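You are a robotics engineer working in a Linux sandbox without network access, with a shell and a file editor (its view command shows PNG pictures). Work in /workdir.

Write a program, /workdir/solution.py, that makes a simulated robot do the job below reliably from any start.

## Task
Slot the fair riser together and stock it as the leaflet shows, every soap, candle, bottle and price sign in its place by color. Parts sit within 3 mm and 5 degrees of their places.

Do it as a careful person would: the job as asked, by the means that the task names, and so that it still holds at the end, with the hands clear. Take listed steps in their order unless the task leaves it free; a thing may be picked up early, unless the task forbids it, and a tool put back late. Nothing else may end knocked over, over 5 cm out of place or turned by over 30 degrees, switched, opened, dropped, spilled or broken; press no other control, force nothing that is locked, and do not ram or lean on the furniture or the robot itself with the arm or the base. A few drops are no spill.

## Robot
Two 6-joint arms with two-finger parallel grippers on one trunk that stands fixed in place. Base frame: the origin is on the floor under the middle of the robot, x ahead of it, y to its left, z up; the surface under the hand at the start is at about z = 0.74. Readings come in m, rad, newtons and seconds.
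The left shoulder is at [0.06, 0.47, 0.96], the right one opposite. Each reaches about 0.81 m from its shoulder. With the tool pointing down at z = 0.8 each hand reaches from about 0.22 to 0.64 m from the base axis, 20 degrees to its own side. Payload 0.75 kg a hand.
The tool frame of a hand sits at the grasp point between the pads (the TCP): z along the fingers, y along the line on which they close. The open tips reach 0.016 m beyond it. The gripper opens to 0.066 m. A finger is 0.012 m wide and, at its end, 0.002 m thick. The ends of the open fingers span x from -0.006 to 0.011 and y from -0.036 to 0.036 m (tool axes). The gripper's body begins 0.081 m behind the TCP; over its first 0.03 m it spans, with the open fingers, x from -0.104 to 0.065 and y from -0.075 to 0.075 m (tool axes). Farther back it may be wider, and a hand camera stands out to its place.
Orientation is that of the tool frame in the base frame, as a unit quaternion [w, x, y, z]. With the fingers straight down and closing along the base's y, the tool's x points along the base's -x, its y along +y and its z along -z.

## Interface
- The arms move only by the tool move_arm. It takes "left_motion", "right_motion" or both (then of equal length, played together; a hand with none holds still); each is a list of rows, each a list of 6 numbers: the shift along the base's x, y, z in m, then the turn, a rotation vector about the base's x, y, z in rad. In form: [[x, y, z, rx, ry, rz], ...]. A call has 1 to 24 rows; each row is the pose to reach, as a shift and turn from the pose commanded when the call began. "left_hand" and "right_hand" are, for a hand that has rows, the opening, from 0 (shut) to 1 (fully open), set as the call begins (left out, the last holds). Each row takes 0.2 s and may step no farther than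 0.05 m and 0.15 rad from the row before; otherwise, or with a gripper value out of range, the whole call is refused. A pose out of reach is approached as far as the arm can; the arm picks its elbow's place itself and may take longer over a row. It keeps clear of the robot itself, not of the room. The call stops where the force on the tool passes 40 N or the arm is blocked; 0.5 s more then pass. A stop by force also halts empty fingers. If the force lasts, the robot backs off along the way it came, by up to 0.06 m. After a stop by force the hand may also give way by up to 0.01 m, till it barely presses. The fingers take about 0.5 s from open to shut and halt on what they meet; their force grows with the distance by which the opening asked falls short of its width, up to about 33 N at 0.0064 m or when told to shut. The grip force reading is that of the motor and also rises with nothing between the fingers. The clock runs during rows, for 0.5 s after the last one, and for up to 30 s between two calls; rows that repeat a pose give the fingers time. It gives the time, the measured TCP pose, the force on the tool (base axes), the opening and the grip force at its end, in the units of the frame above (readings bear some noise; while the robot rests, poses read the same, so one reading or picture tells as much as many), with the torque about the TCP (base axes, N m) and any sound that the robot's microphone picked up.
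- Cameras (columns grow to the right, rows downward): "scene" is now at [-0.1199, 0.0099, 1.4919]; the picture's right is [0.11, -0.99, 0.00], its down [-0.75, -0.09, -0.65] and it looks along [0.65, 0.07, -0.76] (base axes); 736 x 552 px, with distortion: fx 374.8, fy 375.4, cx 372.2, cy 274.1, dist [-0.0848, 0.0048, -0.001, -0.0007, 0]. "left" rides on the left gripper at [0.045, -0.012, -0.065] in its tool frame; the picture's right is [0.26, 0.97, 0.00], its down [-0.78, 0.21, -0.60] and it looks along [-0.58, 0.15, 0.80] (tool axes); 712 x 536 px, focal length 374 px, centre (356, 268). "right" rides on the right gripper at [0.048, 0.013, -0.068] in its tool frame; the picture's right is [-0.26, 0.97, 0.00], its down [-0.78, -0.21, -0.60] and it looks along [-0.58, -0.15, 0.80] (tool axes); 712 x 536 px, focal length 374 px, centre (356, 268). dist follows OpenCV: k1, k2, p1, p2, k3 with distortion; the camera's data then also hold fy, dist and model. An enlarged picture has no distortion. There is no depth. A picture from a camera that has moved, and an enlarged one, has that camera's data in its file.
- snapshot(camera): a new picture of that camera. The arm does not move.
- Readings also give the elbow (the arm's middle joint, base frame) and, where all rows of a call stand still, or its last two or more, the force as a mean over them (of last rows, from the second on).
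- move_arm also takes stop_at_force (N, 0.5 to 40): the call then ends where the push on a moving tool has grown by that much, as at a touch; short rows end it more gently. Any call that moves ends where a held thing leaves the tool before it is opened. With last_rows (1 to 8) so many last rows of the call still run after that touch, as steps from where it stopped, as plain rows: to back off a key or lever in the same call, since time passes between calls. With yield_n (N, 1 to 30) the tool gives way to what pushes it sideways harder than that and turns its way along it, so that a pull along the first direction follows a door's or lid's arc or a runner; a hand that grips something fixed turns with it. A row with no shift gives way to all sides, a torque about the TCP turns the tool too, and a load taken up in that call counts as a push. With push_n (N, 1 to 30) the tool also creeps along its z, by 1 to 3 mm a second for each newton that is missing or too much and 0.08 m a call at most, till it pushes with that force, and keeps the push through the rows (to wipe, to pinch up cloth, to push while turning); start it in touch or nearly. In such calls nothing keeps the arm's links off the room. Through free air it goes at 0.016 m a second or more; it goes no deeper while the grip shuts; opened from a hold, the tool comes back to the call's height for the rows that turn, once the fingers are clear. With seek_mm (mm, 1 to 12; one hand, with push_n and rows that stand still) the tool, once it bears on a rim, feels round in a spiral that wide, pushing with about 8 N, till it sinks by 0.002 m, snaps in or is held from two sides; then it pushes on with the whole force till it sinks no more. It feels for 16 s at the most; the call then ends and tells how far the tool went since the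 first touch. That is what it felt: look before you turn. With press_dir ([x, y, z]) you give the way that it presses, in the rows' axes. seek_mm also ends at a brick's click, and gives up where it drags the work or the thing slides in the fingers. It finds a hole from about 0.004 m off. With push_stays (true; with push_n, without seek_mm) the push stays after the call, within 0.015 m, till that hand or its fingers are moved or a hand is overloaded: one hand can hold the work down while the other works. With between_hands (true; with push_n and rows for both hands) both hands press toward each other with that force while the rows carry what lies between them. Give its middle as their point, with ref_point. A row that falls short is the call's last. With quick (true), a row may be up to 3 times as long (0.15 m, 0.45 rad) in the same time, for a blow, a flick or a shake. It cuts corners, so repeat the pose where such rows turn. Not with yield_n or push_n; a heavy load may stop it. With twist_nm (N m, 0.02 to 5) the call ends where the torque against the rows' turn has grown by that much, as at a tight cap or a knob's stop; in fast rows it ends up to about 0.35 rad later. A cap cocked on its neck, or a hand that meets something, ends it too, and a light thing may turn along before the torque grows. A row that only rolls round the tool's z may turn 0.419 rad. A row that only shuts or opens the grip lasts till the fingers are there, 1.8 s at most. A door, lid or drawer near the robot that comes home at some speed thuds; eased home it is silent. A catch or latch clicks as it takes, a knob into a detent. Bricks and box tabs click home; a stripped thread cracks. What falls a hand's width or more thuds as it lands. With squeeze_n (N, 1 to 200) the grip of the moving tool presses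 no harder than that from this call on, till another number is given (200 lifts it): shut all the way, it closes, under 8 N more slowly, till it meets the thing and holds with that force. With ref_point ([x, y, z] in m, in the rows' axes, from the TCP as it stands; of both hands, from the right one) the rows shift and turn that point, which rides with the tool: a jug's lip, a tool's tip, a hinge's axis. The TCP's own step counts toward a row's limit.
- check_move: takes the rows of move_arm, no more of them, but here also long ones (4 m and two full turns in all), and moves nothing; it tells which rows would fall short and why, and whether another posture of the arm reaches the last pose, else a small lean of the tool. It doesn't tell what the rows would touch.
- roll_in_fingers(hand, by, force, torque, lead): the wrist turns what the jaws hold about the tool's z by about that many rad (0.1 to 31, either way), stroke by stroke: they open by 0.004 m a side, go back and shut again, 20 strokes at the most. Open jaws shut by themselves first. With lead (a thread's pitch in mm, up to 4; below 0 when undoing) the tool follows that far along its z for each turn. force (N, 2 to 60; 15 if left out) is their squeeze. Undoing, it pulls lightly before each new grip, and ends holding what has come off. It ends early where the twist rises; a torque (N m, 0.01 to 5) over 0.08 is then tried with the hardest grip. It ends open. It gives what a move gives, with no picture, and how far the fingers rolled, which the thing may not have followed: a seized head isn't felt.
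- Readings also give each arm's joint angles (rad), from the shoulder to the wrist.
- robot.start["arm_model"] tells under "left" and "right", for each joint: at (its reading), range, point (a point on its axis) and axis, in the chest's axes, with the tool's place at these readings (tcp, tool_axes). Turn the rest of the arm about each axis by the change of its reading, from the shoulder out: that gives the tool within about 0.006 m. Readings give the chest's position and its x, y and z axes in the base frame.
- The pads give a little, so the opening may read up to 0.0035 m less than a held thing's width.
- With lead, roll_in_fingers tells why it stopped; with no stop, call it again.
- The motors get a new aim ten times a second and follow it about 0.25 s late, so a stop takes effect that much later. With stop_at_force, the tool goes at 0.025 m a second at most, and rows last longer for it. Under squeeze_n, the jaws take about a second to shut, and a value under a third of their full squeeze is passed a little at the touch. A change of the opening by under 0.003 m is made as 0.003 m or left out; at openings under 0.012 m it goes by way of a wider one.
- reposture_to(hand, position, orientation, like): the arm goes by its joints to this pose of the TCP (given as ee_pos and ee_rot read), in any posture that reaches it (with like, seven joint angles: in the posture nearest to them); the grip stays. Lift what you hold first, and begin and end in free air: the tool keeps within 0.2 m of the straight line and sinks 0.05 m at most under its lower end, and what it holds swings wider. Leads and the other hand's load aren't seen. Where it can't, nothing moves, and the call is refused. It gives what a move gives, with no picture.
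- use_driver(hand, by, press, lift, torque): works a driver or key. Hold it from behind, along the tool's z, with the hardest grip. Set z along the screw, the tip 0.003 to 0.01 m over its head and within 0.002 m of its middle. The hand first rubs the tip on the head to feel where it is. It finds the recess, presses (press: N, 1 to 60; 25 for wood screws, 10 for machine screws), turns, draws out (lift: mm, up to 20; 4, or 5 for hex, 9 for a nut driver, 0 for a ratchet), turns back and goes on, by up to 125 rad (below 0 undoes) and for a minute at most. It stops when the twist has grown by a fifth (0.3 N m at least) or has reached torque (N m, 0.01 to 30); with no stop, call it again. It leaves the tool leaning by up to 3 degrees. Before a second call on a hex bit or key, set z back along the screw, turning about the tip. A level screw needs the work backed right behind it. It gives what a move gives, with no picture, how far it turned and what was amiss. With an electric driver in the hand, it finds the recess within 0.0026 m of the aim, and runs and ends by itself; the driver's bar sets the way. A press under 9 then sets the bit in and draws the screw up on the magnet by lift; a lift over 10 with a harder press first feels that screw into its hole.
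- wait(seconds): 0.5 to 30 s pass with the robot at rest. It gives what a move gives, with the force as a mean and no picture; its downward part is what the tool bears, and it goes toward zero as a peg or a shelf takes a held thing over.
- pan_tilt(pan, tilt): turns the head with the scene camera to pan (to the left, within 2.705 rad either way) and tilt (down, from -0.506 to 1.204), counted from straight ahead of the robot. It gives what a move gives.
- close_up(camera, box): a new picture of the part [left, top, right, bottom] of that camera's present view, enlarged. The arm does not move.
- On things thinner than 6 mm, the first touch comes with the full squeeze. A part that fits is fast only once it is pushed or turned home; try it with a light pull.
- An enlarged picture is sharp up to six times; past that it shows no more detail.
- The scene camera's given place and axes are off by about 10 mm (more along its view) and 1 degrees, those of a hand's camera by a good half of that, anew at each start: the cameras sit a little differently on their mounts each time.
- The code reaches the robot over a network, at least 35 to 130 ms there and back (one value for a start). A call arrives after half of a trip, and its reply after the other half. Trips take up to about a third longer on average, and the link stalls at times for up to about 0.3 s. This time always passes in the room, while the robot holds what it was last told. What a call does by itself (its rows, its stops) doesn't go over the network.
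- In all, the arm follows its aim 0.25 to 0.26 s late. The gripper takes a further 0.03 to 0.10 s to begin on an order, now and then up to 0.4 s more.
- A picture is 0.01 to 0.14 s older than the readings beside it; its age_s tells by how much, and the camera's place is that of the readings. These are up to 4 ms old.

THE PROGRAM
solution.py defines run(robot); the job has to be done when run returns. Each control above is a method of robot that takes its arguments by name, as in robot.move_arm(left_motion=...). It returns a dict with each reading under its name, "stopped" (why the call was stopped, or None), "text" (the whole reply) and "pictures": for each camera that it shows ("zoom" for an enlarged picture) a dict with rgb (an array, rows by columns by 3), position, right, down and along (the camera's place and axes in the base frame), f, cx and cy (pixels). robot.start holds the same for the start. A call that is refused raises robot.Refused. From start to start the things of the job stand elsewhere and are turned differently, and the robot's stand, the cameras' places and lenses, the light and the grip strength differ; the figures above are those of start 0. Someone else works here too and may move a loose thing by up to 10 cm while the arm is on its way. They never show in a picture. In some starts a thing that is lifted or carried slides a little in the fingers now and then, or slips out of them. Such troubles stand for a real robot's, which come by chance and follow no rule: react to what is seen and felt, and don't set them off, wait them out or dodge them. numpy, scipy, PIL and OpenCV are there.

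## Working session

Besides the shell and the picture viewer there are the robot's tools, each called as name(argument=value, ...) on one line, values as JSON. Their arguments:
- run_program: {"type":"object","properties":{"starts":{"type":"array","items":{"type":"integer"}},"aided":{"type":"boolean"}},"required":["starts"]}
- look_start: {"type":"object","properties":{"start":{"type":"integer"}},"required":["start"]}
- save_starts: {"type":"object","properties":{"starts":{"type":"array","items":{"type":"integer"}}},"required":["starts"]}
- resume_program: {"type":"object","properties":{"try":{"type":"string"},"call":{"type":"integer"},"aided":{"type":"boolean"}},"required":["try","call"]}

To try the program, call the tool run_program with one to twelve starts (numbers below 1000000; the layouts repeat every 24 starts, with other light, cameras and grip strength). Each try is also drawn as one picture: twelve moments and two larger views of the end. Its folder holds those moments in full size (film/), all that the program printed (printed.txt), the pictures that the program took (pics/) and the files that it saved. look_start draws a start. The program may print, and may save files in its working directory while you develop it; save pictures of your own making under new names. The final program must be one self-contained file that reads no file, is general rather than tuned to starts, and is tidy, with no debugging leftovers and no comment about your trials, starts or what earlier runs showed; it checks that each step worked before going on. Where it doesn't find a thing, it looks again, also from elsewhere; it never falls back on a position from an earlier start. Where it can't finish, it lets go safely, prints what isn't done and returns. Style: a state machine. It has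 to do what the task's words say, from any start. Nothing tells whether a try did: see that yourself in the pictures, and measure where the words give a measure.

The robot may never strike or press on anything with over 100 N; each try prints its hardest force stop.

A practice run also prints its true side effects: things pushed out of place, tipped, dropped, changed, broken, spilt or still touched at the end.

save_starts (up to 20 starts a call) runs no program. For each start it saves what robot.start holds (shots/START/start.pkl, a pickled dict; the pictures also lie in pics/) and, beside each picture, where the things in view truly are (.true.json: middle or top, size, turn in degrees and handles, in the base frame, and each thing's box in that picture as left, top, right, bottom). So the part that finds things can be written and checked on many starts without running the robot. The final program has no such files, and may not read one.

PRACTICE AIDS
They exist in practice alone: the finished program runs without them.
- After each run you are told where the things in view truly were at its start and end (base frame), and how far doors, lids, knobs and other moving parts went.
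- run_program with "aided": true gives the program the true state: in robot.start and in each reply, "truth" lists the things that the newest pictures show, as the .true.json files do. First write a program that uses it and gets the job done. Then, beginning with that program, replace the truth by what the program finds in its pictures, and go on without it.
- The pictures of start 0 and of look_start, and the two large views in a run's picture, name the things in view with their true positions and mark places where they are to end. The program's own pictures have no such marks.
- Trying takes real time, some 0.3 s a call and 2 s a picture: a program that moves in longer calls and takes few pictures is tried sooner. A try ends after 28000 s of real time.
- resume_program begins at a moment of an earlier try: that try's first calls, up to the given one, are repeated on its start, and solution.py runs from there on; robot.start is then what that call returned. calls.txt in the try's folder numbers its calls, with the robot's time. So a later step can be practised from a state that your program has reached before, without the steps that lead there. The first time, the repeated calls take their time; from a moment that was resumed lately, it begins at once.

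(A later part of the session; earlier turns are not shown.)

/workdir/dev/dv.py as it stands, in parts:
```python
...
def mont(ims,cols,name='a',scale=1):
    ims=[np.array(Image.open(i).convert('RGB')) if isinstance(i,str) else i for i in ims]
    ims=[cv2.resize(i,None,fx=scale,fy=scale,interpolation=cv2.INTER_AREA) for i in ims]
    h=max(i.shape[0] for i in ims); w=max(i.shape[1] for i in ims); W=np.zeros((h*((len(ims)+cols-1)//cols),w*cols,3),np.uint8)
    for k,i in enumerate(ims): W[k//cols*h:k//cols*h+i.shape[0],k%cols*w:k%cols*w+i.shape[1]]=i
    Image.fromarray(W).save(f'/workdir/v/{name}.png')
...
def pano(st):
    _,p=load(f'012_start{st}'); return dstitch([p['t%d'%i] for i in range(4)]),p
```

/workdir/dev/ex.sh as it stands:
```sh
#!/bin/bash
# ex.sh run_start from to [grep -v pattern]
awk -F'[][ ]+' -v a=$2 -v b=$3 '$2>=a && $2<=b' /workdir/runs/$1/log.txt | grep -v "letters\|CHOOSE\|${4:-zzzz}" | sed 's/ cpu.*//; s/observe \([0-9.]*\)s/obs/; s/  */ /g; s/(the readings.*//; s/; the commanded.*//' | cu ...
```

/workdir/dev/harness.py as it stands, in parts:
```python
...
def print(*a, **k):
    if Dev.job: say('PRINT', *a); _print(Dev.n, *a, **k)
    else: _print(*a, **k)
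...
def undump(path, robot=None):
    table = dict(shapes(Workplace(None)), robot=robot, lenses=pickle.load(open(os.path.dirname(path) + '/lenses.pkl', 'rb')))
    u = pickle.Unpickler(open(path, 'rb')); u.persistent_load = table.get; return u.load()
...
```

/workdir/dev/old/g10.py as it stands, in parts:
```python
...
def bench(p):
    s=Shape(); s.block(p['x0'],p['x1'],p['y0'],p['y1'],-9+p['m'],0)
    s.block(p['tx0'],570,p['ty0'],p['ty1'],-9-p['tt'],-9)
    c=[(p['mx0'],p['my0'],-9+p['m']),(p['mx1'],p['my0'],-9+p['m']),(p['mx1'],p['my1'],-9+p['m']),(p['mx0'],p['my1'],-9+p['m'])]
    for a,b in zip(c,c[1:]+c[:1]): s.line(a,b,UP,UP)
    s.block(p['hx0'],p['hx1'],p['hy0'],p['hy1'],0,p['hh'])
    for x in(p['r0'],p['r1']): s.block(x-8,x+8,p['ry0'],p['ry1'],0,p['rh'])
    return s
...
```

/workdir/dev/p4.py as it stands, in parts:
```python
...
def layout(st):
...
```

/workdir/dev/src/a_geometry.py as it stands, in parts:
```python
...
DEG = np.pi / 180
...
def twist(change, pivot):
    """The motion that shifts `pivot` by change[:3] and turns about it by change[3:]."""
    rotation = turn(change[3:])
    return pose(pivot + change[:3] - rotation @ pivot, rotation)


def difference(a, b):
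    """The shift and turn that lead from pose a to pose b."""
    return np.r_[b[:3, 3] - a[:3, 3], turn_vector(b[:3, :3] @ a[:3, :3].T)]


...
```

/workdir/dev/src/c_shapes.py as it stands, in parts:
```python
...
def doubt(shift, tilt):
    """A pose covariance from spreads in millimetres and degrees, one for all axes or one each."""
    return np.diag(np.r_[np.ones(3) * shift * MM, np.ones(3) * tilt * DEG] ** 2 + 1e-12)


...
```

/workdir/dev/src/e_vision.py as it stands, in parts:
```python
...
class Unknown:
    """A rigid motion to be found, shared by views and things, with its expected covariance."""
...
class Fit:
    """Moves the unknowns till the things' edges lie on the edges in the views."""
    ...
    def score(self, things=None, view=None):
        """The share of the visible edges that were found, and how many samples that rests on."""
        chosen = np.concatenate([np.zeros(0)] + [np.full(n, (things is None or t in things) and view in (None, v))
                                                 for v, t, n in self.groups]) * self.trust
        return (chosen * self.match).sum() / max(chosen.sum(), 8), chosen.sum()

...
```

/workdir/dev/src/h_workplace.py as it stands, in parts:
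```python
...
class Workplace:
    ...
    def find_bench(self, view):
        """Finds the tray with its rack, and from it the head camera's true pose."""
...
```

```bash
cd /workdir/dev; bash ex.sh 029_start7 14 90 "move \|nudge" | cut -c1-150; 
```

```text
[ 16 24] obs q0.61 n12 r:0.61/466 right(0.9 -1.3 -1.9 |0.4 0.4 -0.2)
[ 18 29] obs q0.53 n12 r:0.53/143 right(-0.8 -1.1 -1.0 |-0.0 0.1 -0.0)
[ 18 29] REVIEW 
[ 22 33] obs q0.75 n1 S:0.79/1096 
[ 22 33] seek whbo 0.64 MOVED 1001 yesi 0.12 MOVED 855 pisi 0.32 MOVED 5
[ 22 33] PLAN base 
[ 22 33] APPROACH purple soap left at [ 9. 0. 30.] z [ 0. 0. -1.] y [ 0. -1. 0.]
[ 25 42] obs q0.51 n12 l:0.59/238 key 0.83/71 purple soap(-0.4 -0.4 0.3 |-0.5 0.3 0.1) left(0.7 0.3 0.9 |0.2 -0.6 -0.1)
[ 25 42] seek puso 0.53
[ 25 42] obs q0.53 n2 l:0.62/234 key 0.87/70 purple soap(-0.0 0.1 0.2 |-0.3 -0.1 -0.0) left(-0.2 0.2 0.1 |0.0 -0.1 -0.0)
[ 28 48] obs q0.51 n12 l:0.65/212 key 0.86/91 purple soap(0.1 0.1 -0.3 |-0.3 0.1 -0.4)
[ 28 48] seek puso 0.62
[ 28 48] obs q0.51 n2 l:0.64/213 key 0.85/91 purple soap(-0.0 -0.1 0.0 |-0.0 -0.0 0.0)
[ 28 48] GRASP purple soap left 
[ 31 55] PUT_AWAY purple soap left 
[ 31 55] SET_DOWN purple soap left 
[ 36 69] REVIEW purple soap left 
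[ 40 72] obs q0.75 n1 S:0.80/1098 
[ 40 72] seek yesi 0.17
[ 40 72] LOCATE base left 
[ 43 76] obs q0.51 n12 l:0.51/78 left(0.9 0.0 0.9 |-0.1 -0.0 0.2)
[ 43 76] seek ba 0.48
[ 43 76] obs q0.56 n8 l:0.77/181 key 0.95/104 base(-0.0 -0.0 -0.0 |-0.0 0.0 -0.0)
[ 43 76] PLAN base left 
[ 43 76] APPROACH green soap left at [ 0. 0. 21.] z [ 0.26 -0. -0.97] y [-0. -1. 0.]
[ 46 85] obs q0.82 n1 l:0.87/121 key 0.83/73 green soap(-0.0 -0.9 0.9 |0.4 0.2 0.8) left(0.3 -0.1 -0.1 |0.0 -0.1 -0.1)
[ 49 89] obs q0.79 n1 l:0.81/123 key 0.79/93 green soap(-0.1 0.7 0.2 |0.6 0.2 0.1) left(0.4 0.1 -0.1 |-0.0 0.1 0.0)
[ 49 89] GRASP green soap left 
[ 52 94] PUT_AWAY green soap left 
[ 52 94] SET_DOWN green soap left 
[ 57 106] REVIEW green soap left 
[ 61 109] obs q0.75 n1 S:0.80/1104 base(-0.6 -0.1 -0.1 |0.0 0.0 -0.1)
[ 61 109] seek lesi 0.57 MOVED 8 yesi 0.18
[ 61 109] LOCATE base left 
[ 64 114] obs q0.63 n12 l:0.63/109 
[ 64 114] seek ba 0.36
[ 64 114] obs q0.66 n1 l:0.79/209 key 0.95/100 base(-0.0 0.0 0.0 |-0.0 0.0 -0.0)
[ 64 114] PLAN base left 
[ 64 114] APPROACH pink soap left at [ 0. 0. 21.] z [0. 0. 1.] y [0. 1. 0.]
[ 67 122] obs q0.55 n12 l:0.63/283 key 0.86/80 pink soap(-0.1 -0.1 1.3 |-0.8 0.2 -0.7) left(-1.0 -0.7 -0.8 |0.2 0.0 -0.2)
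[ 67 122] seek piso 0.68
[ 67 122] obs q0.56 n2 l:0.65/286 key 0.90/80 pink soap(-0.0 -0.1 0.1 |-0.1 -0.0 -0.0)
[ 70 128] observe FAILED [0.44 0.44 0.44 0.44 0.44 0.44 0.44 0.43 0.44 0.44 0.45 0.45]
[ 70 128] seek piso 0.51
[ 70 128] observe FAILED [0.44 0.44]
[ 71 131] PRINT approach: the pink soap is not where it was
[ 71 131] RECOVER pink soap left 
[ 71 131] REVIEW pink soap left 
[ 75 135] obs q0.75 n1 S:0.80/1096 
[ 75 135] seek piso 0.62 yesi 0.18
[ 75 135] LOCATE base left 
[ 78 140] obs q0.71 n1 l:0.71/101 left(-0.7 1.5 0.2 |0.3 0.2 0.1)
[ 78 140] seek ba 0.37
[ 78 140] obs q0.73 n1 l:0.83/207 key 0.92/104 base(-0.0 0.0 0.0 |0.0 -0.0 -0.0)
[ 78 140] PLAN base left 
[ 78 140] APPROACH pink soap left at [ 0. 0. 21.] z [-0. 0. -1.] y [-0. -1. 0.]
[ 81 149] obs q0.55 n12 l:0.62/286 key 0.85/79 pink soap(-0.4 -0.0 1.5 |-0.7 0.3 -0.7) left(-0.3 -0.4 0.0 |0.0 -0.1 -0.1)
[ 81 149] seek piso 0.64
[ 81 149] obs q0.56 n2 l:0.64/286 key 0.89/80 pink soap(0.0 -0.0 0.1 |-0.1 -0.0 -0.0)
[ 84 154] observe FAILED [0.45 0.45 0.45 0.45 0.45 0.45 0.45 0.45 0.45 0.45 0.45 0.45]
[ 84 154] seek piso 0.63
[ 84 154] observe FAILED [0.45 0.45]
[ 85 157] PRINT approach: the pink soap is not where it was
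[ 85 157] RECOVER pink soap left 
[ 85 157] REVIEW pink soap left 
[ 89 161] obs q0.75 n1 S:0.80/1096 base(-0.2 0.4 0.0 |-0.1 -0.0 -0.0)
[ 89 161] seek piso 0.63 yesi 0.18
[ 89 161] LOCATE base left 
```

```bash
cd /workdir/dev; bash ex.sh 029_start22 60 201 "move \|nudge\|PUT_\|SET_\|REVIEW" | cut -c1-150 | grep -v "obs q" 
```

```text
[ 61 97] seek ba 0.06 MOVED 63 orbo 0.24 LY MOVED 184
[ 61 97] LOCATE base left 
[ 64 103] seek ba 0.52 MOVED 63
[ 64 103] PLAN base left 
[ 65 107] APPROACH pink soap right at [-9. 0. 30.] z [ 0.26 -0. -0.97] y [0. 1. 0.]
[ 68 112] seek piso 0.52
[ 71 117] seek piso 0.51
[ 71 117] GRASP pink soap right 
[ 71 117] PRINT grasp: the right arm can't reach
[ 71 117] RECOVER pink soap right 
[ 77 125] seek ba 0.08 MOVED 98
[ 77 125] LOCATE base right 
[ 79 129] seek ba 0.53 MOVED 98
[ 79 129] PLAN base right 
[ 80 134] APPROACH pink soap right at [ 0. 0. 21.] z [0.26 0. 0.97] y [ 0. -1. 0.]
[ 83 138] seek piso 0.51
[ 86 143] seek piso 0.50
[ 86 143] GRASP pink soap right 
[ 99 168] seek ba 0.09 MOVED 49 orbo 0.24 LY
[ 99 168] LOCATE base right 
[ 101 172] seek ba 0.41 MOVED 49
[ 101 172] PLAN base right 
[ 101 172] APPROACH purple soap left at [ 0. 0. 21.] z [-0.26 -0. 0.97] y [-0. -1. -0.]
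[ 107 182] GRASP purple soap left 
[ 119 202] seek ba 0.09 MOVED 44
[ 119 202] LOCATE base left 
[ 122 209] seek ba 0.20
[ 124 211] seek ba 0.21 MOVED 42
[ 124 211] PLAN base left 
[ 124 211] APPROACH green soap left at [ 0. 0. 21.] z [0.5 0. 0.87] y [0. 1. 0.]
[ 130 220] GRASP green soap left 
[ 142 242] seek ba 0.15 MOVED 56 orbo 0.26 LY MOVED 74
[ 142 242] LOCATE base left 
[ 145 249] seek ba 0.19 MOVED 57
[ 147 251] seek ba 0.41
[ 147 251] PLAN base left 
[ 147 251] PRINT plan: no way to take the base
[ 147 251] RECOVER base left 
[ 151 254] seek ba 0.00 GONE
[ 151 254] LOCATE base left 
[ 153 258] seek ba 0.00 GONE
[ 155 260] observe FAILED [0.49 0.49 0.49 0.49 0.49 0.49 0.49 0.49 0.45 0.45 0.49 0.49]
[ 155 260] seek ba 0.00 GONE
[ 157 262] seek ba 0.25
[ 157 262] PLAN base left 
[ 157 262] PRINT plan: no way to take the base
[ 157 262] RECOVER base left 
[ 161 265] seek ba 0.07 MOVED 64 orbo 0.27 LY MOVED 79
[ 161 265] LOCATE base left 
[ 163 270] seek ba 0.45 MOVED 64
[ 163 270] PLAN base left 
[ 163 270] APPROACH base left at [ 0. -148. 14.] z [ 0. 0. -1.] y [0. 1. 0.]
[ 169 278] GRASP base left 
[ 171 282] base (132.8 -10.1 -1.0 |-0.2 -0.1 -83.9) slip (1.6 0.2 0.6 |0.3 -0.5 0.1) T [0.02, -0.28, -0.09]
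[ 171 282] TOW base left 
[ 173 286] base (96.4 -5.0 -0.0 |-0.0 0.0 -83.9) slip (1.6 0.3 -0.0 |0.5 -0.5 0.2) T [0.17, 0.17, -0.13]
[ 173 286] TOW base left 
[ 175 289] base (61.2 -0.9 -0.0 |-0.0 0.0 -83.9) slip (1.4 -0.0 0.5 |0.9 -0.6 0.2) T [0.25, 0.27, -0.13]
[ 175 289] TOW base left 
[ 177 292] base (26.0 2.6 -0.0 |0.0 -0.0 -83.8) slip (1.5 -0.3 0.6 |1.3 -0.8 0.3) T [0.25, 0.28, -0.1]
[ 177 292] TOW base left 
[ 179 296] base (-9.7 5.4 -0.0 |0.0 -0.0 -83.5) slip (1.4 -0.4 0.9 |1.7 -0.8 0.2) T [0.18, 0.31, -0.07]
[ 179 296] TOW base left 
[ 181 299] base (-23.3 22.0 -0.0 |0.0 -0.0 -87.2) slip (1.8 -0.4 1.0 |2.1 -1.0 1.5) T [0.22, 0.3, -0.25]
[ 181 299] TOW base left 
[ 183 300] base (-25.2 41.4 0.0 |-0.0 -0.0 -87.3) slip (19.4 -0.0 0.9 |2.3 -0.4 6.8) T [-0.04, -0.07, -0.57]
[ 183 300] TOW base left 
[ 184 303] TEXT ["left hand out of reach, approached as far as the arm can: row 1 (row 1: the arm can't take that pose from this posture; short by 0.0
[ 184 303] PRINT tow: the left arm stopped: out of reach
[ 184 303] RECOVER base left 
[ 191 312] seek ba 0.36 MOVED 41 orbo 0.16 LY MOVED 78
[ 191 312] LOCATE base left 
[ 194 317] seek ba 0.35 MOVED 13
[ 194 317] PLAN base left 
[ 194 317] APPROACH orange bottle left at [ 0. 0. 11.] z [0. 1. 0.] y [-1. 0. 0.]
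[ 197 321] observe FAILED [0.1 0.11 0.18 0.15 0.16 0.16 0.1 0.1 0.14 0.1 0.15 0.18]
[ 197 321] seek orbo 0.12 MOVED 31
[ 197 321] observe FAILED [0.22 0.23]
[ 197 321] PRINT approach: the orange bottle is not where it was
[ 197 321] RECOVER orange bottle left 
[ 201 326] seek ba 0.34 MOVED 14 orbo 0.46
[ 201 326] REPORT base left 
[ 201 326] PRINT Not done: base, left side, right side, soap shelf, candle shelf, bottle shelf, header, rail, blue bottle, white bottle, orange bottle
[ 201 326] END
```

```bash
cd /workdir/dev; W=400 bash ex.sh 029_start22 179 185; python - <<'E'
from dv import *
mont(['/workdir/runs/029_start7/o0070_obs.jpg','/workdir/runs/029_start7/o0067_obs.jpg','/workdir/runs/029_start22/o0183_obs.jpg','/workdir/runs/029_start22/o0124_seek.jpg'],2,scale=0.9)
E
```

```text
[ 179 296] obs q0.79 n1 S:0.82/431 key 0.90/104 base(9.2 3.3 -0.0 |-0.0 -0.0 0.4)
[ 179 296] base (-9.7 5.4 -0.0 |0.0 -0.0 -83.5) slip (1.4 -0.4 0.9 |1.7 -0.8 0.2) T [0.18, 0.31, -0.07]
[ 179 296] TOW base left 
[ 180 299] move l 9 (0.8 -3.9 0.0 |-0.2 -0.5 -2.3) F [7.9, -12.3, -6.4] w 14.6
[ 181 299] obs q0.79 n1 S:0.83/406 key 0.92/109 base(2.0 -13.0 -0.0 |-0.0 -0.0 -3.7)
[ 181 299] base (-23.3 22.0 -0.0 |0.0 -0.0 -87.2) slip (1.8 -0.4 1.0 |2.1 -1.0 1.5) T [0.22, 0.3, -0.25]
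[ 181 299] TOW base left 
[ 182 300] move l 3 (-1.8 0.2 -0.1 |0.5 -0.0 -3.0) F [3.1, -3.2, -6.8] w 15.9
[ 183 300] obs q0.65 n1 S:0.74/370 key 0.65/105 base(0.2 -3.4 0.0 |-0.0 -0.0 -8.3)
[ 183 300] base (-25.2 41.4 0.0 |-0.0 -0.0 -87.3) slip (19.4 -0.0 0.9 |2.3 -0.4 6.8) T [-0.04, -0.07, -0.57]
[ 183 300] TOW base left 
[ 184 303] TEXT ["left hand out of reach, approached as far as the arm can: row 1 (row 1: the arm can't take that pose from this posture; short by 0.0 m and 0.07 rad)"]
[ 184 303] PRINT tow: the left arm stopped: out of reach
[ 184 303] RECOVER base left 
```

View /workdir/v/a.png

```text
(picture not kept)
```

```bash
cd /workdir/dev; cat src/e_vision.py
```

```text
# ---------------------------------------------------------------- fitting shapes to pictures

class View:
    """One picture with the pose of its camera; `screens` are the parts of the robot as they stood."""

    def __init__(self, picture, eye_pose, screens=(), arm=None):
        self.rgb = picture["rgb"]
        self.focal = float(picture["f"])
        self.centre = np.array([picture["cx"], picture["cy"]]) - 0.5
        self.size = np.array(self.rgb.shape[1::-1])
        self.pose, self.screens, self.arm = eye_pose, list(screens), arm

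    @cached_property
    def smooth(self):
        return cv2.GaussianBlur(self.rgb.astype(np.float32), (0, 0), 0.7)

    @cached_property
    def usable(self):
        """The pixels that lie well inside the picture; a stitched one has black gaps."""
        filled = cv2.dilate(self.rgb.max(2), np.ones((5, 5)))
        return cv2.erode(filled, np.ones((15, 15)), borderValue=0) > 0

    @property
    def eye(self):
        return self.pose[:3, 3]

    def project(self, points):
        seen = apply(inverse(self.pose), points)
        return seen[..., :2] / np.maximum(seen[..., 2:], 1e-4) * self.focal + self.centre, seen[..., 2]

    def rays(self, pixels):
        flat = (np.atleast_2d(pixels) - self.centre) / self.focal
        return np.c_[flat, np.ones(len(flat))] @ self.pose[:3, :3].T

    def inside(self, pixels, depth):
        columns, rows = np.clip(pixels, 0, self.size - 1).astype(int).T
        return (depth > 0.02) & self.usable[rows, columns]

    def shows(self, points, bodies):
        return self.inside(*self.project(points)) & ~hidden(self.eye, points, bodies + self.screens)


def sample(image, pixels):
    """The image's values at an array of pixel rows."""
    return cv2.remap(image, pixels.astype(np.float32), None, cv2.INTER_LINEAR)


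def hidden(eye, points, bodies):
    """Which points the bodies hide from the eye."""
    result = np.zeros(len(points), bool)
    if not len(points):
        return result
    rays = points - eye
    lengths = np.linalg.norm(rays, axis=1)
    for body in bodies:
        to_centre = body.centre - eye
        nearest = np.clip(rays @ to_centre / lengths, 0, lengths)
        passing = to_centre @ to_centre - 2 * nearest * (rays @ to_centre) / lengths + nearest ** 2
        index = np.nonzero((passing < body.shape.radius ** 2) & ~result)[0]
        if len(index):
            start, local = apply(inverse(body.pose), eye), rays[index] @ body.pose[:3, :3]
            for solid in body.shape.solids:
                result[index] |= solid.crossed(start, local)
    return result


def facing(shape, eyes, index=slice(None)):
    """Which edge samples would show from eyes in the shape's frame, if nothing hid them."""
    edges, kind = shape.edges[index], shape.edge_kind[index]
    a, b = (eyes @ edges[:, i].T > (edges[:, i] * edges[:, 0]).sum(1) for i in (2, 3))
    return np.where(kind == OUTLINE, a ^ b, np.where(kind == SHARP, a | b, a & b))


def visible_edges(view, thing, bodies, gap):
    """Edge samples that show in the view, about `gap` pixels apart."""
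    index = np.nonzero(facing(thing.shape, apply(inverse(thing.pose), view.eye)))[0]
    edges = thing.shape.edges[index]
    pixels, depth = view.project(apply(thing.pose, edges[:, 0]))
    onward = view.project(apply(thing.pose, edges[:, 0] + edges[:, 1] * Shape.EDGE_STEP * MM))[0]
    step = np.minimum(np.linalg.norm(onward - pixels, axis=1), gap) * view.inside(pixels, depth)
    index = index[np.diff(np.floor(np.cumsum(step) / gap), prepend=0) > 0]
    probes = apply(thing.pose, thing.shape.edges[index, 4])
    return index[~hidden(view.eye, probes, bodies + view.screens)]


def edge_peaks(view, pixels, tangents, normals, reach, count=5):
    """The strongest steps of colour across each edge sample: their offsets and weights."""
    steps = np.arange(-reach - 2, reach + 3, dtype=np.float32)
    across = pixels[:, None] + steps[:, None] * normals[:, None]
    profile = sum(sample(view.smooth, np.clip(across + along * tangents[:, None], 0, view.size - 1))
                  for along in (-2, 0, 2)) / 3
    slope = np.linalg.norm(profile[:, 2:] - profile[:, :-2], axis=2) / 2
    before, at, after = slope[:, :-2], slope[:, 1:-1], slope[:, 2:]
    offset = steps[2:-2] + np.clip((before - after) / np.minimum(2 * (before - 2 * at + after), -1e-6), -.5, .5)
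    weight = np.where((at >= before) & (at > after), at * at / (at * at + 25), 0)
    best = np.argsort(-weight, axis=1)[:, :count]
    return np.take_along_axis(offset, best, 1), np.take_along_axis(weight, best, 1)


class Unknown:
    """A rigid motion to be found, shared by views and things, with its expected covariance."""

    def __init__(self, members, pivot, covariance):
        self.members = list(members)
        self.pivot = np.array(pivot, float)
        self.prior = self.covariance = covariance
        self.root = np.linalg.cholesky(covariance)
        self.state = np.zeros(6)

    def move(self, step):
        change = self.root @ step
        motion = twist(change, self.pivot)
        self.pivot, self.state = self.pivot + change[:3], self.state + step
        for member in self.members:
            member.pose = motion @ member.pose

    def effect(self, points, directions):
        """How far the points move along the directions for each unit of the state."""
        return np.c_[directions, np.cross(points - self.pivot, directions)] @ self.root


class Fit:
    """Moves the unknowns till the things' edges lie on the edges in the views."""

    def __init__(self, views, things, bodies, unknowns, seed=0):
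        self.views, self.things, self.bodies, self.unknowns = views, things, bodies, unknowns
        self.random = np.random.default_rng(seed)
        self.seen = {}
        rows = self.measure(2, 8)[0]
        for i, unknown in enumerate(unknowns):
            spread = np.linalg.norm(rows[:, 6 * i:6 * i + 6], axis=1)
            reach = min(2.5 * np.percentile(spread[spread > 0], 75), 90) if spread.any() else 0
            while reach > 7:
                self.search(i, int(reach))
                self.seen = {}
                reach /= 2.5
        for reach, widths in ((8, (3, 2.5, 2, 1.5)), (5, (1.5, 1.2, 1, 1)), (4, (1, .8, .8))):
            self.descend(reach, widths)
            self.seen = {} if reach == 8 else self.seen
        for i, unknown in enumerate(unknowns):
            unknown.covariance = unknown.root @ self.covariance[6 * i:6 * i + 6, 6 * i:6 * i + 6] @ unknown.root.T

    def measure(self, reach, gap, only=None):
        """For every edge sample: its motion in pixels per unknown, and the edges found near it."""
        rows, offsets, weights = [np.zeros((0, 6 * len(self.unknowns)))], [np.zeros((0, 5))], [np.zeros((0, 5))]
        trust, slack, self.groups = [np.zeros(0)], [np.zeros(0)], []
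        for view, thing in itertools.product(self.views, self.things):
            if only and (thing in only.members) == (view in only.members):
                continue
            if (view, thing, gap) not in self.seen:
                self.seen[view, thing, gap] = visible_edges(view, thing, self.bodies, gap)
            index = self.seen[view, thing, gap]
            if not len(index):
                continue
            edges = thing.shape.edges[index]
            points = apply(thing.pose, edges[:, 0])
            pixels, depth = view.project(points)
            tangents = view.project(apply(thing.pose, edges[:, 0] + 1e-4 * edges[:, 1]))[0] - pixels
            tangents /= np.linalg.norm(tangents, axis=1)[:, None] + 1e-12
            normals = np.c_[-tangents[:, 1], tangents[:, 0]]
            gain = np.c_[normals * view.focal, -(normals * (pixels - view.centre)).sum(1)]
            gain = gain / depth[:, None] @ view.pose[:3, :3].T
            offset, weight = edge_peaks(view, pixels, tangents, normals, reach)
            signs = [(thing in u.members) - (view in u.members) for u in self.unknowns]
            rows.append(np.hstack([sign * u.effect(points, gain) if sign else np.zeros((len(index), 6))
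                                   for sign, u in zip(signs, self.unknowns)]))
            offsets.append(offset)
            weights.append(weight)
            trust.append(thing.shape.edge_trust[index])
            slack.append(0.2 * MM * view.focal / depth)
            self.groups.append((view, thing, len(index)))
        self.trust, self.slack = np.concatenate(trust), np.concatenate(slack)
        return np.vstack(rows), np.vstack(offsets), np.vstack(weights)

    def search(self, i, reach, tries=1200):
        """A random search over one unknown's linearised motion, narrowing round by round."""
        unknown = self.unknowns[i]
        rows, offsets, weights = self.measure(reach, 8, unknown)
        if not len(rows):
            return
        some = self.random.permutation(len(rows))[:300]
        rows, offsets = rows[some, 6 * i:6 * i + 6], offsets[some]
        weights = weights[some] * self.trust[some, None] / self.trust[some].mean()
        steps, mean, spread = np.arange(-reach, reach + 1), np.zeros(6), np.eye(6)
        for width in np.geomspace(max(reach / 5, 1.5), max(reach / 20, 1.2), 6):
            gain = (weights[..., None] * np.exp(-0.5 * ((steps - offsets[..., None]) / width) ** 2)).max(1)
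            gain -= gain.mean(1, keepdims=True)
            gain[:, [0, -1]] = 0
            root = np.linalg.cholesky(spread + 1e-9 * np.eye(6))
            trials = np.vstack([mean, mean + self.random.standard_normal((tries, 6)) @ root.T])
            column = np.clip(np.rint(trials @ rows.T).astype(int) + reach, 0, 2 * reach)
            score = gain[np.arange(len(rows)), column].mean(1) - 0.002 * ((trials + unknown.state) ** 2).sum(1)
            best = trials[np.argsort(-score)[:tries // 40]]
            mean, spread = best[:8].mean(0), 1.5 * np.cov(best.T)
        unknown.move(mean)

    def descend(self, reach, widths):
        """Reweighted least squares on the nearest strong edge of each sample."""
        rows, offsets, weights = self.measure(reach, 5)
        state = np.concatenate([u.state for u in self.unknowns])
        step, every = np.zeros(len(state)), np.arange(len(rows))
        for width in widths:
            errors = offsets - (rows @ step)[:, None]
            matches = weights * np.exp(-0.5 * errors ** 2 / (width ** 2 + self.slack[:, None] ** 2))
            best = matches.argmax(1)
            self.match = matches[every, best]
            weighted = rows.T * (self.match * self.trust / (2 + 4 * self.slack ** 2))
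            self.covariance = np.linalg.inv(weighted @ rows + np.eye(len(step)))
            step = step + self.covariance @ (weighted @ errors[every, best] - step - state)
        for unknown, part in zip(self.unknowns, step.reshape(-1, 6)):
            unknown.move(part)

    def score(self, things=None, view=None):
        """The share of the visible edges that were found, and how many samples that rests on."""
        chosen = np.concatenate([np.zeros(0)] + [np.full(n, (things is None or t in things) and view in (None, v))
                                                 for v, t, n in self.groups]) * self.trust
        return (chosen * self.match).sum() / max(chosen.sum(), 8), chosen.sum()

    def quality(self, keys):
        """The worst score of the key things or of the rest in any view; what hardly shows counts little."""
        rest = [thing for thing in self.things if thing not in keys]
        scores = [self.score(group, view) for group in (keys, rest) for view in self.views]
        return min([(share * count + 0.75 * 15) / (count + 15) for share, count in scores] + [self.score(keys or None)[0]])
```

```bash
cd /workdir/dev; W=330 bash ex.sh 029_start7 0 22 "move "; W=330 bash ex.sh 029_start22 0 22 "move "; python - <<'E'
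from dv import *
mont([glob.glob('/workdir/runs/029_start7/o0022_seek.jpg')[0],sorted(glob.glob('/workdir/runs/029_start22/o00*_seek.jpg'))[0]],1,scale=0.85)
E
```

```text
[ 0 0] SURVEY 
[ 7 4] seek ba 0.73 lesi 0.59 risi 0.64 sosh 0.83 cash 0.70 bosh 0.79 he 0.47 ra 0.49 blbo 0.23 whbo 0.08 LY orbo 0.45 yeca 0.36 reca 0.41 teca 0.66 piso 0.63 grso 0.74 puso 0.74 blsi 0.37 yesi 0.17 pisi 0.22
[ 7 4] CALIBRATE 
[ 8 4] obs q0.75 n1 l:0.83/458 left(-3.6 -7.8 -3.4 |-3.6 0.0 -1.3) base(0.6 -1.1 -0.3 |0.1 -0.0 -0.0)
[ 8 4] seek whbo 0.32 LY MOVED 21
[ 10 13] obs q0.75 n1 l:0.88/422 left(0.3 -1.4 2.6 |-0.1 0.3 0.2) base(-0.6 -0.3 0.1 |0.0 -0.1 0.0)
[ 12 16] obs q0.75 n1 l:0.89/528 left(-1.1 1.2 -0.9 |-0.2 0.1 0.1)
[ 12 16] seek yesi 0.35 LY MOVED 856
[ 13 16] obs q0.59 n12 r:0.59/177 right(-6.3 -1.9 4.8 |1.7 1.2 -0.4) base(0.1 0.2 0.2 |-0.1 -0.0 0.0)
[ 13 16] seek blbo 0.37
[ 16 24] obs q0.61 n12 r:0.61/466 right(0.9 -1.3 -1.9 |0.4 0.4 -0.2)
[ 18 29] obs q0.53 n12 r:0.53/143 right(-0.8 -1.1 -1.0 |-0.0 0.1 -0.0)
[ 18 29] REVIEW 
[ 22 33] obs q0.75 n1 S:0.79/1096 
[ 22 33] seek whbo 0.64 MOVED 1001 yesi 0.12 MOVED 855 pisi 0.32 MOVED 5
[ 22 33] PLAN base 
[ 22 33] APPROACH purple soap left at [ 9. 0. 30.] z [ 0. 0. -1.] y [ 0. -1. 0.]
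[ 0 0] SURVEY 
[ 7 4] seek ba 0.07 lesi 0.64 risi 0.57 sosh 0.84 cash 0.68 bosh 0.86 he 0.48 ra 0.43 blbo 0.08 LY whbo 0.62 orbo 0.15 LY yeca 0.50 reca 0.34 teca 0.69 piso 0.60 grso 0.77 puso 0.72 blsi 0.38 yesi 0.32 pisi 0.51
[ 7 4] CALIBRATE 
[ 8 4] obs q0.75 n1 l:0.90/213 left(-3.2 -6.8 0.6 |-1.7 -0.9 2.2)
[ 8 4] seek ba 0.00 GONE orbo 0.25 LY MOVED 148
[ 10 14] obs q0.75 n1 l:0.77/273 left(-7.2 -1.9 0.1 |0.3 -0.0 0.1)
[ 10 14] seek ba 0.10
[ 12 17] obs q0.75 n1 l:0.89/441 left(0.6 2.1 -0.3 |0.0 0.2 0.2)
[ 12 17] seek ba 0.54 MOVED 105 orbo 0.08 MOVED 102
[ 13 17] obs q0.75 n1 r:0.78/244 right(-5.4 -8.1 -2.3 |2.9 3.6 0.4) base(2.0 -0.3 1.1 |-1.2 0.0 -0.1)
[ 13 17] seek blbo 0.28 MOVED 20 orbo 0.23 LY MOVED 101
[ 16 25] obs q0.75 n1 r:0.76/633 right(2.1 -0.4 0.8 |-0.3 0.5 -0.1) base(-2.1 -1.1 0.7 |-0.1 -0.3 -0.1)
[ 16 25] seek blbo 0.41
[ 18 28] obs q0.75 n1 r:0.78/141 
[ 18 28] REVIEW 
[ 22 30] obs q0.75 n1 S:0.85/1133 base(-0.3 -1.2 1.4 |-0.5 0.2 -0.0)
[ 22 30] seek ba 0.49
[ 22 30] PLAN base 
[ 22 30] APPROACH pink soap left at [ 9. 0. 30.] z [ 0. 0. -1.] y [ 0. -1. 0.]
```

View /workdir/v/a.png

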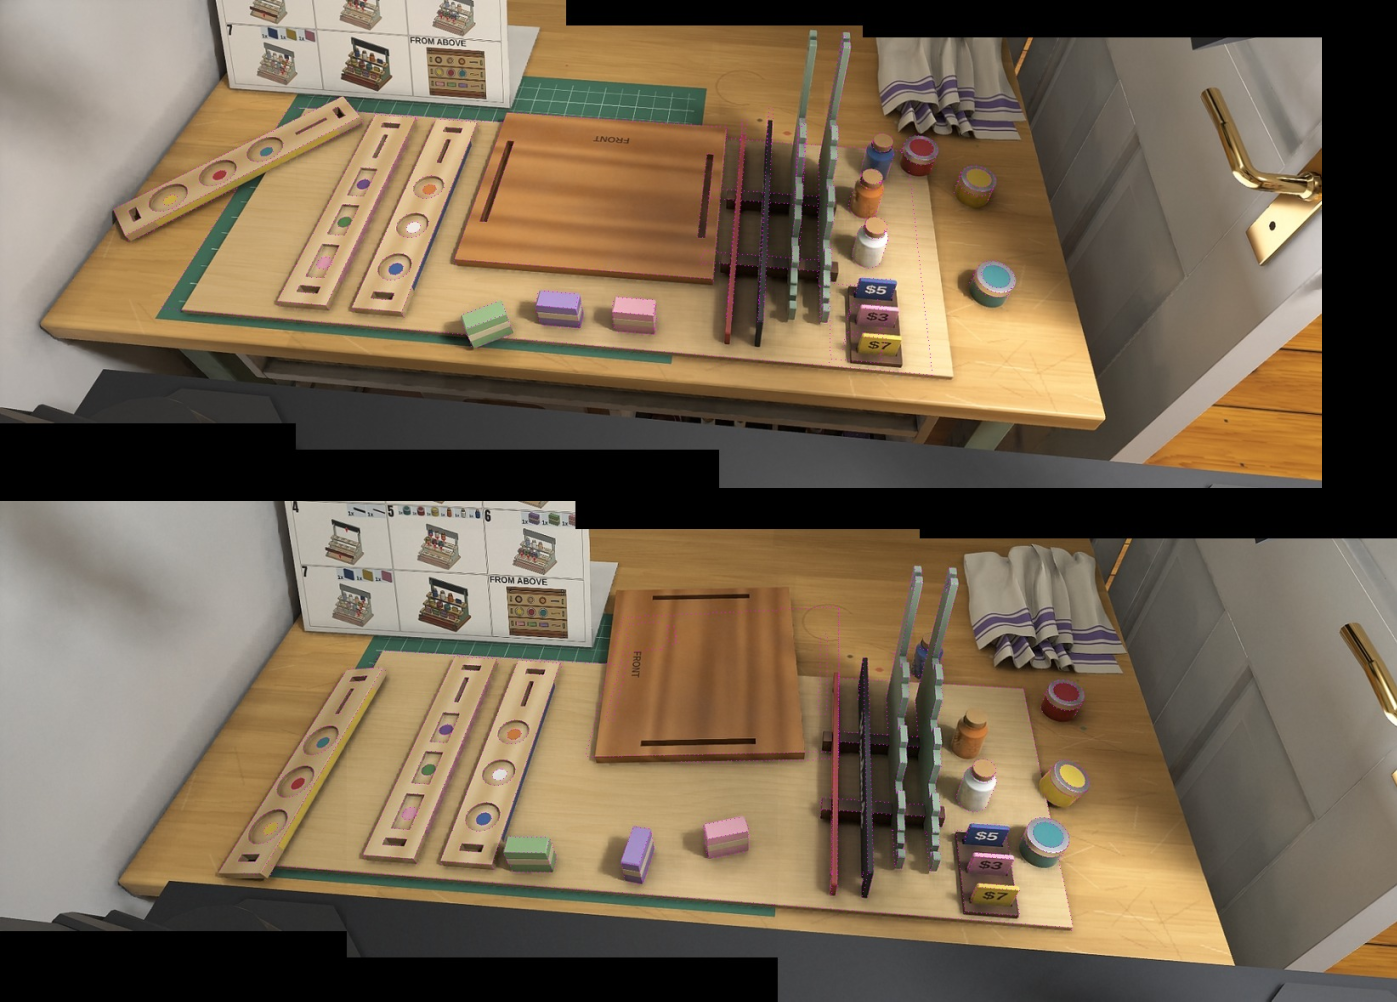

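```bash
cd /workdir/dev; cat > t11.py <<'E'
# find_bench on all first panoramas, with fresh camera errors
from dv import *
from p4 import layout
def panos():
    out={}
    for f in sorted(glob.glob('/workdir/runs/0*_start*/k000[5-9].pkl')):
        r=f.split('/')[-2]; out.setdefault(int(r.split('start')[1]),{}).setdefault(r,f)
    return {st:list(d.values())[-1] for st,d in sorted(out.items())}
def loadk(f):
    w,views,things,k=undump(f); v=views[0]; v.rgb=cv2.imdecode(v.rgb,1); return w,v,things,k
def cases():
    for st,f in panos().items():
        w,v,_,_=loadk(f); yield st,w,v
    for st in (17,19):
        v=pano(st)[0]; yield st,layout(st).workplace,v
if sys.argv[0].endswith('t11.py'):
  rng=np.random.default_rng(int(sys.argv[1]))
  for st,w,v in cases():
    B=layout(st).workplace.bench.pose; P=v.pose; rgb=v.rgb; out=[]; t0=time.time()
    for i in range(int(sys.argv[2])):
        v.pose=twist(np.r_[rng.normal(0,0.006,3),rng.normal(0,0.6*DEG,3)],P[:3,3])@P
        v.rgb=(rgb+rng.normal(0,1,rgb.shape)*(rgb>0)).clip(0,255).astype(np.uint8)
        try: w.find_bench(v)
        except Setback: out.append('FAIL'); continue
        e=Fit([v],[w.bench],[w.bench,w.room],[Unknown([v],v.eye,doubt(.01,.001))]).score()[0]
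        out.append('%.2f/%.0f'%(e,(difference(B,w.bench.pose)[1]-(v.eye-P[:3,3])[1])*1e3))
    print(st,'%.0fs'%((time.time()-t0)/(i+1)),*out,flush=True)
E
timeout 560 python t11.py 0 6
```

```text
0 2s 0.62/-10 0.62/-10 0.62/-10 0.62/-6 0.61/-15 0.62/-17
1 2s 0.65/-12 0.66/7 0.65/-9 0.65/-3 0.66/4 0.66/-4
2 2s 0.70/-16 0.70/-20 0.70/-12 0.69/-23 0.71/-11 0.70/-25
3 2s 0.71/10 0.71/13 0.71/-19 0.71/2 0.71/13 0.71/2
4 2s 0.68/2 0.68/-12 0.68/1 0.68/1 0.68/0 0.68/7
5 2s 0.66/-8 0.66/-0 0.66/7 0.66/1 0.66/-2 0.66/-1
6 2s 0.60/-11 0.59/-12 0.38/12 0.58/-23 0.59/-25 0.60/-23
7 2s 0.68/-6 0.68/-18 0.68/-4 0.68/1 0.68/-2 0.68/-9
8 2s 0.67/5 0.67/20 0.67/3 0.66/-4 0.66/21 0.66/3
9 2s 0.67/9 0.67/11 0.67/18 0.67/3 0.67/-5 0.67/4
10 2s 0.62/-1 0.63/-4 0.62/-10 0.62/-11 0.62/-11 0.63/3
11 2s 0.65/3 0.65/-10 0.65/-2 0.65/5 0.65/7 0.65/-5
13 2s 0.68/29 0.69/42 0.68/12 0.68/24 0.69/18 0.68/14
14 2s 0.68/19 0.69/16 0.69/15 0.66/16 0.69/13 0.70/21
22 2s 0.65/-7 0.65/-10 0.65/-12 0.65/-13 0.66/-1 0.65/-10
17 2s 0.62/5 0.61/8 0.61/11 0.62/13 0.61/-2 0.61/7
19 2s 0.62/8 0.61/9 0.61/-8 0.61/6 0.61/3 0.61/13
```

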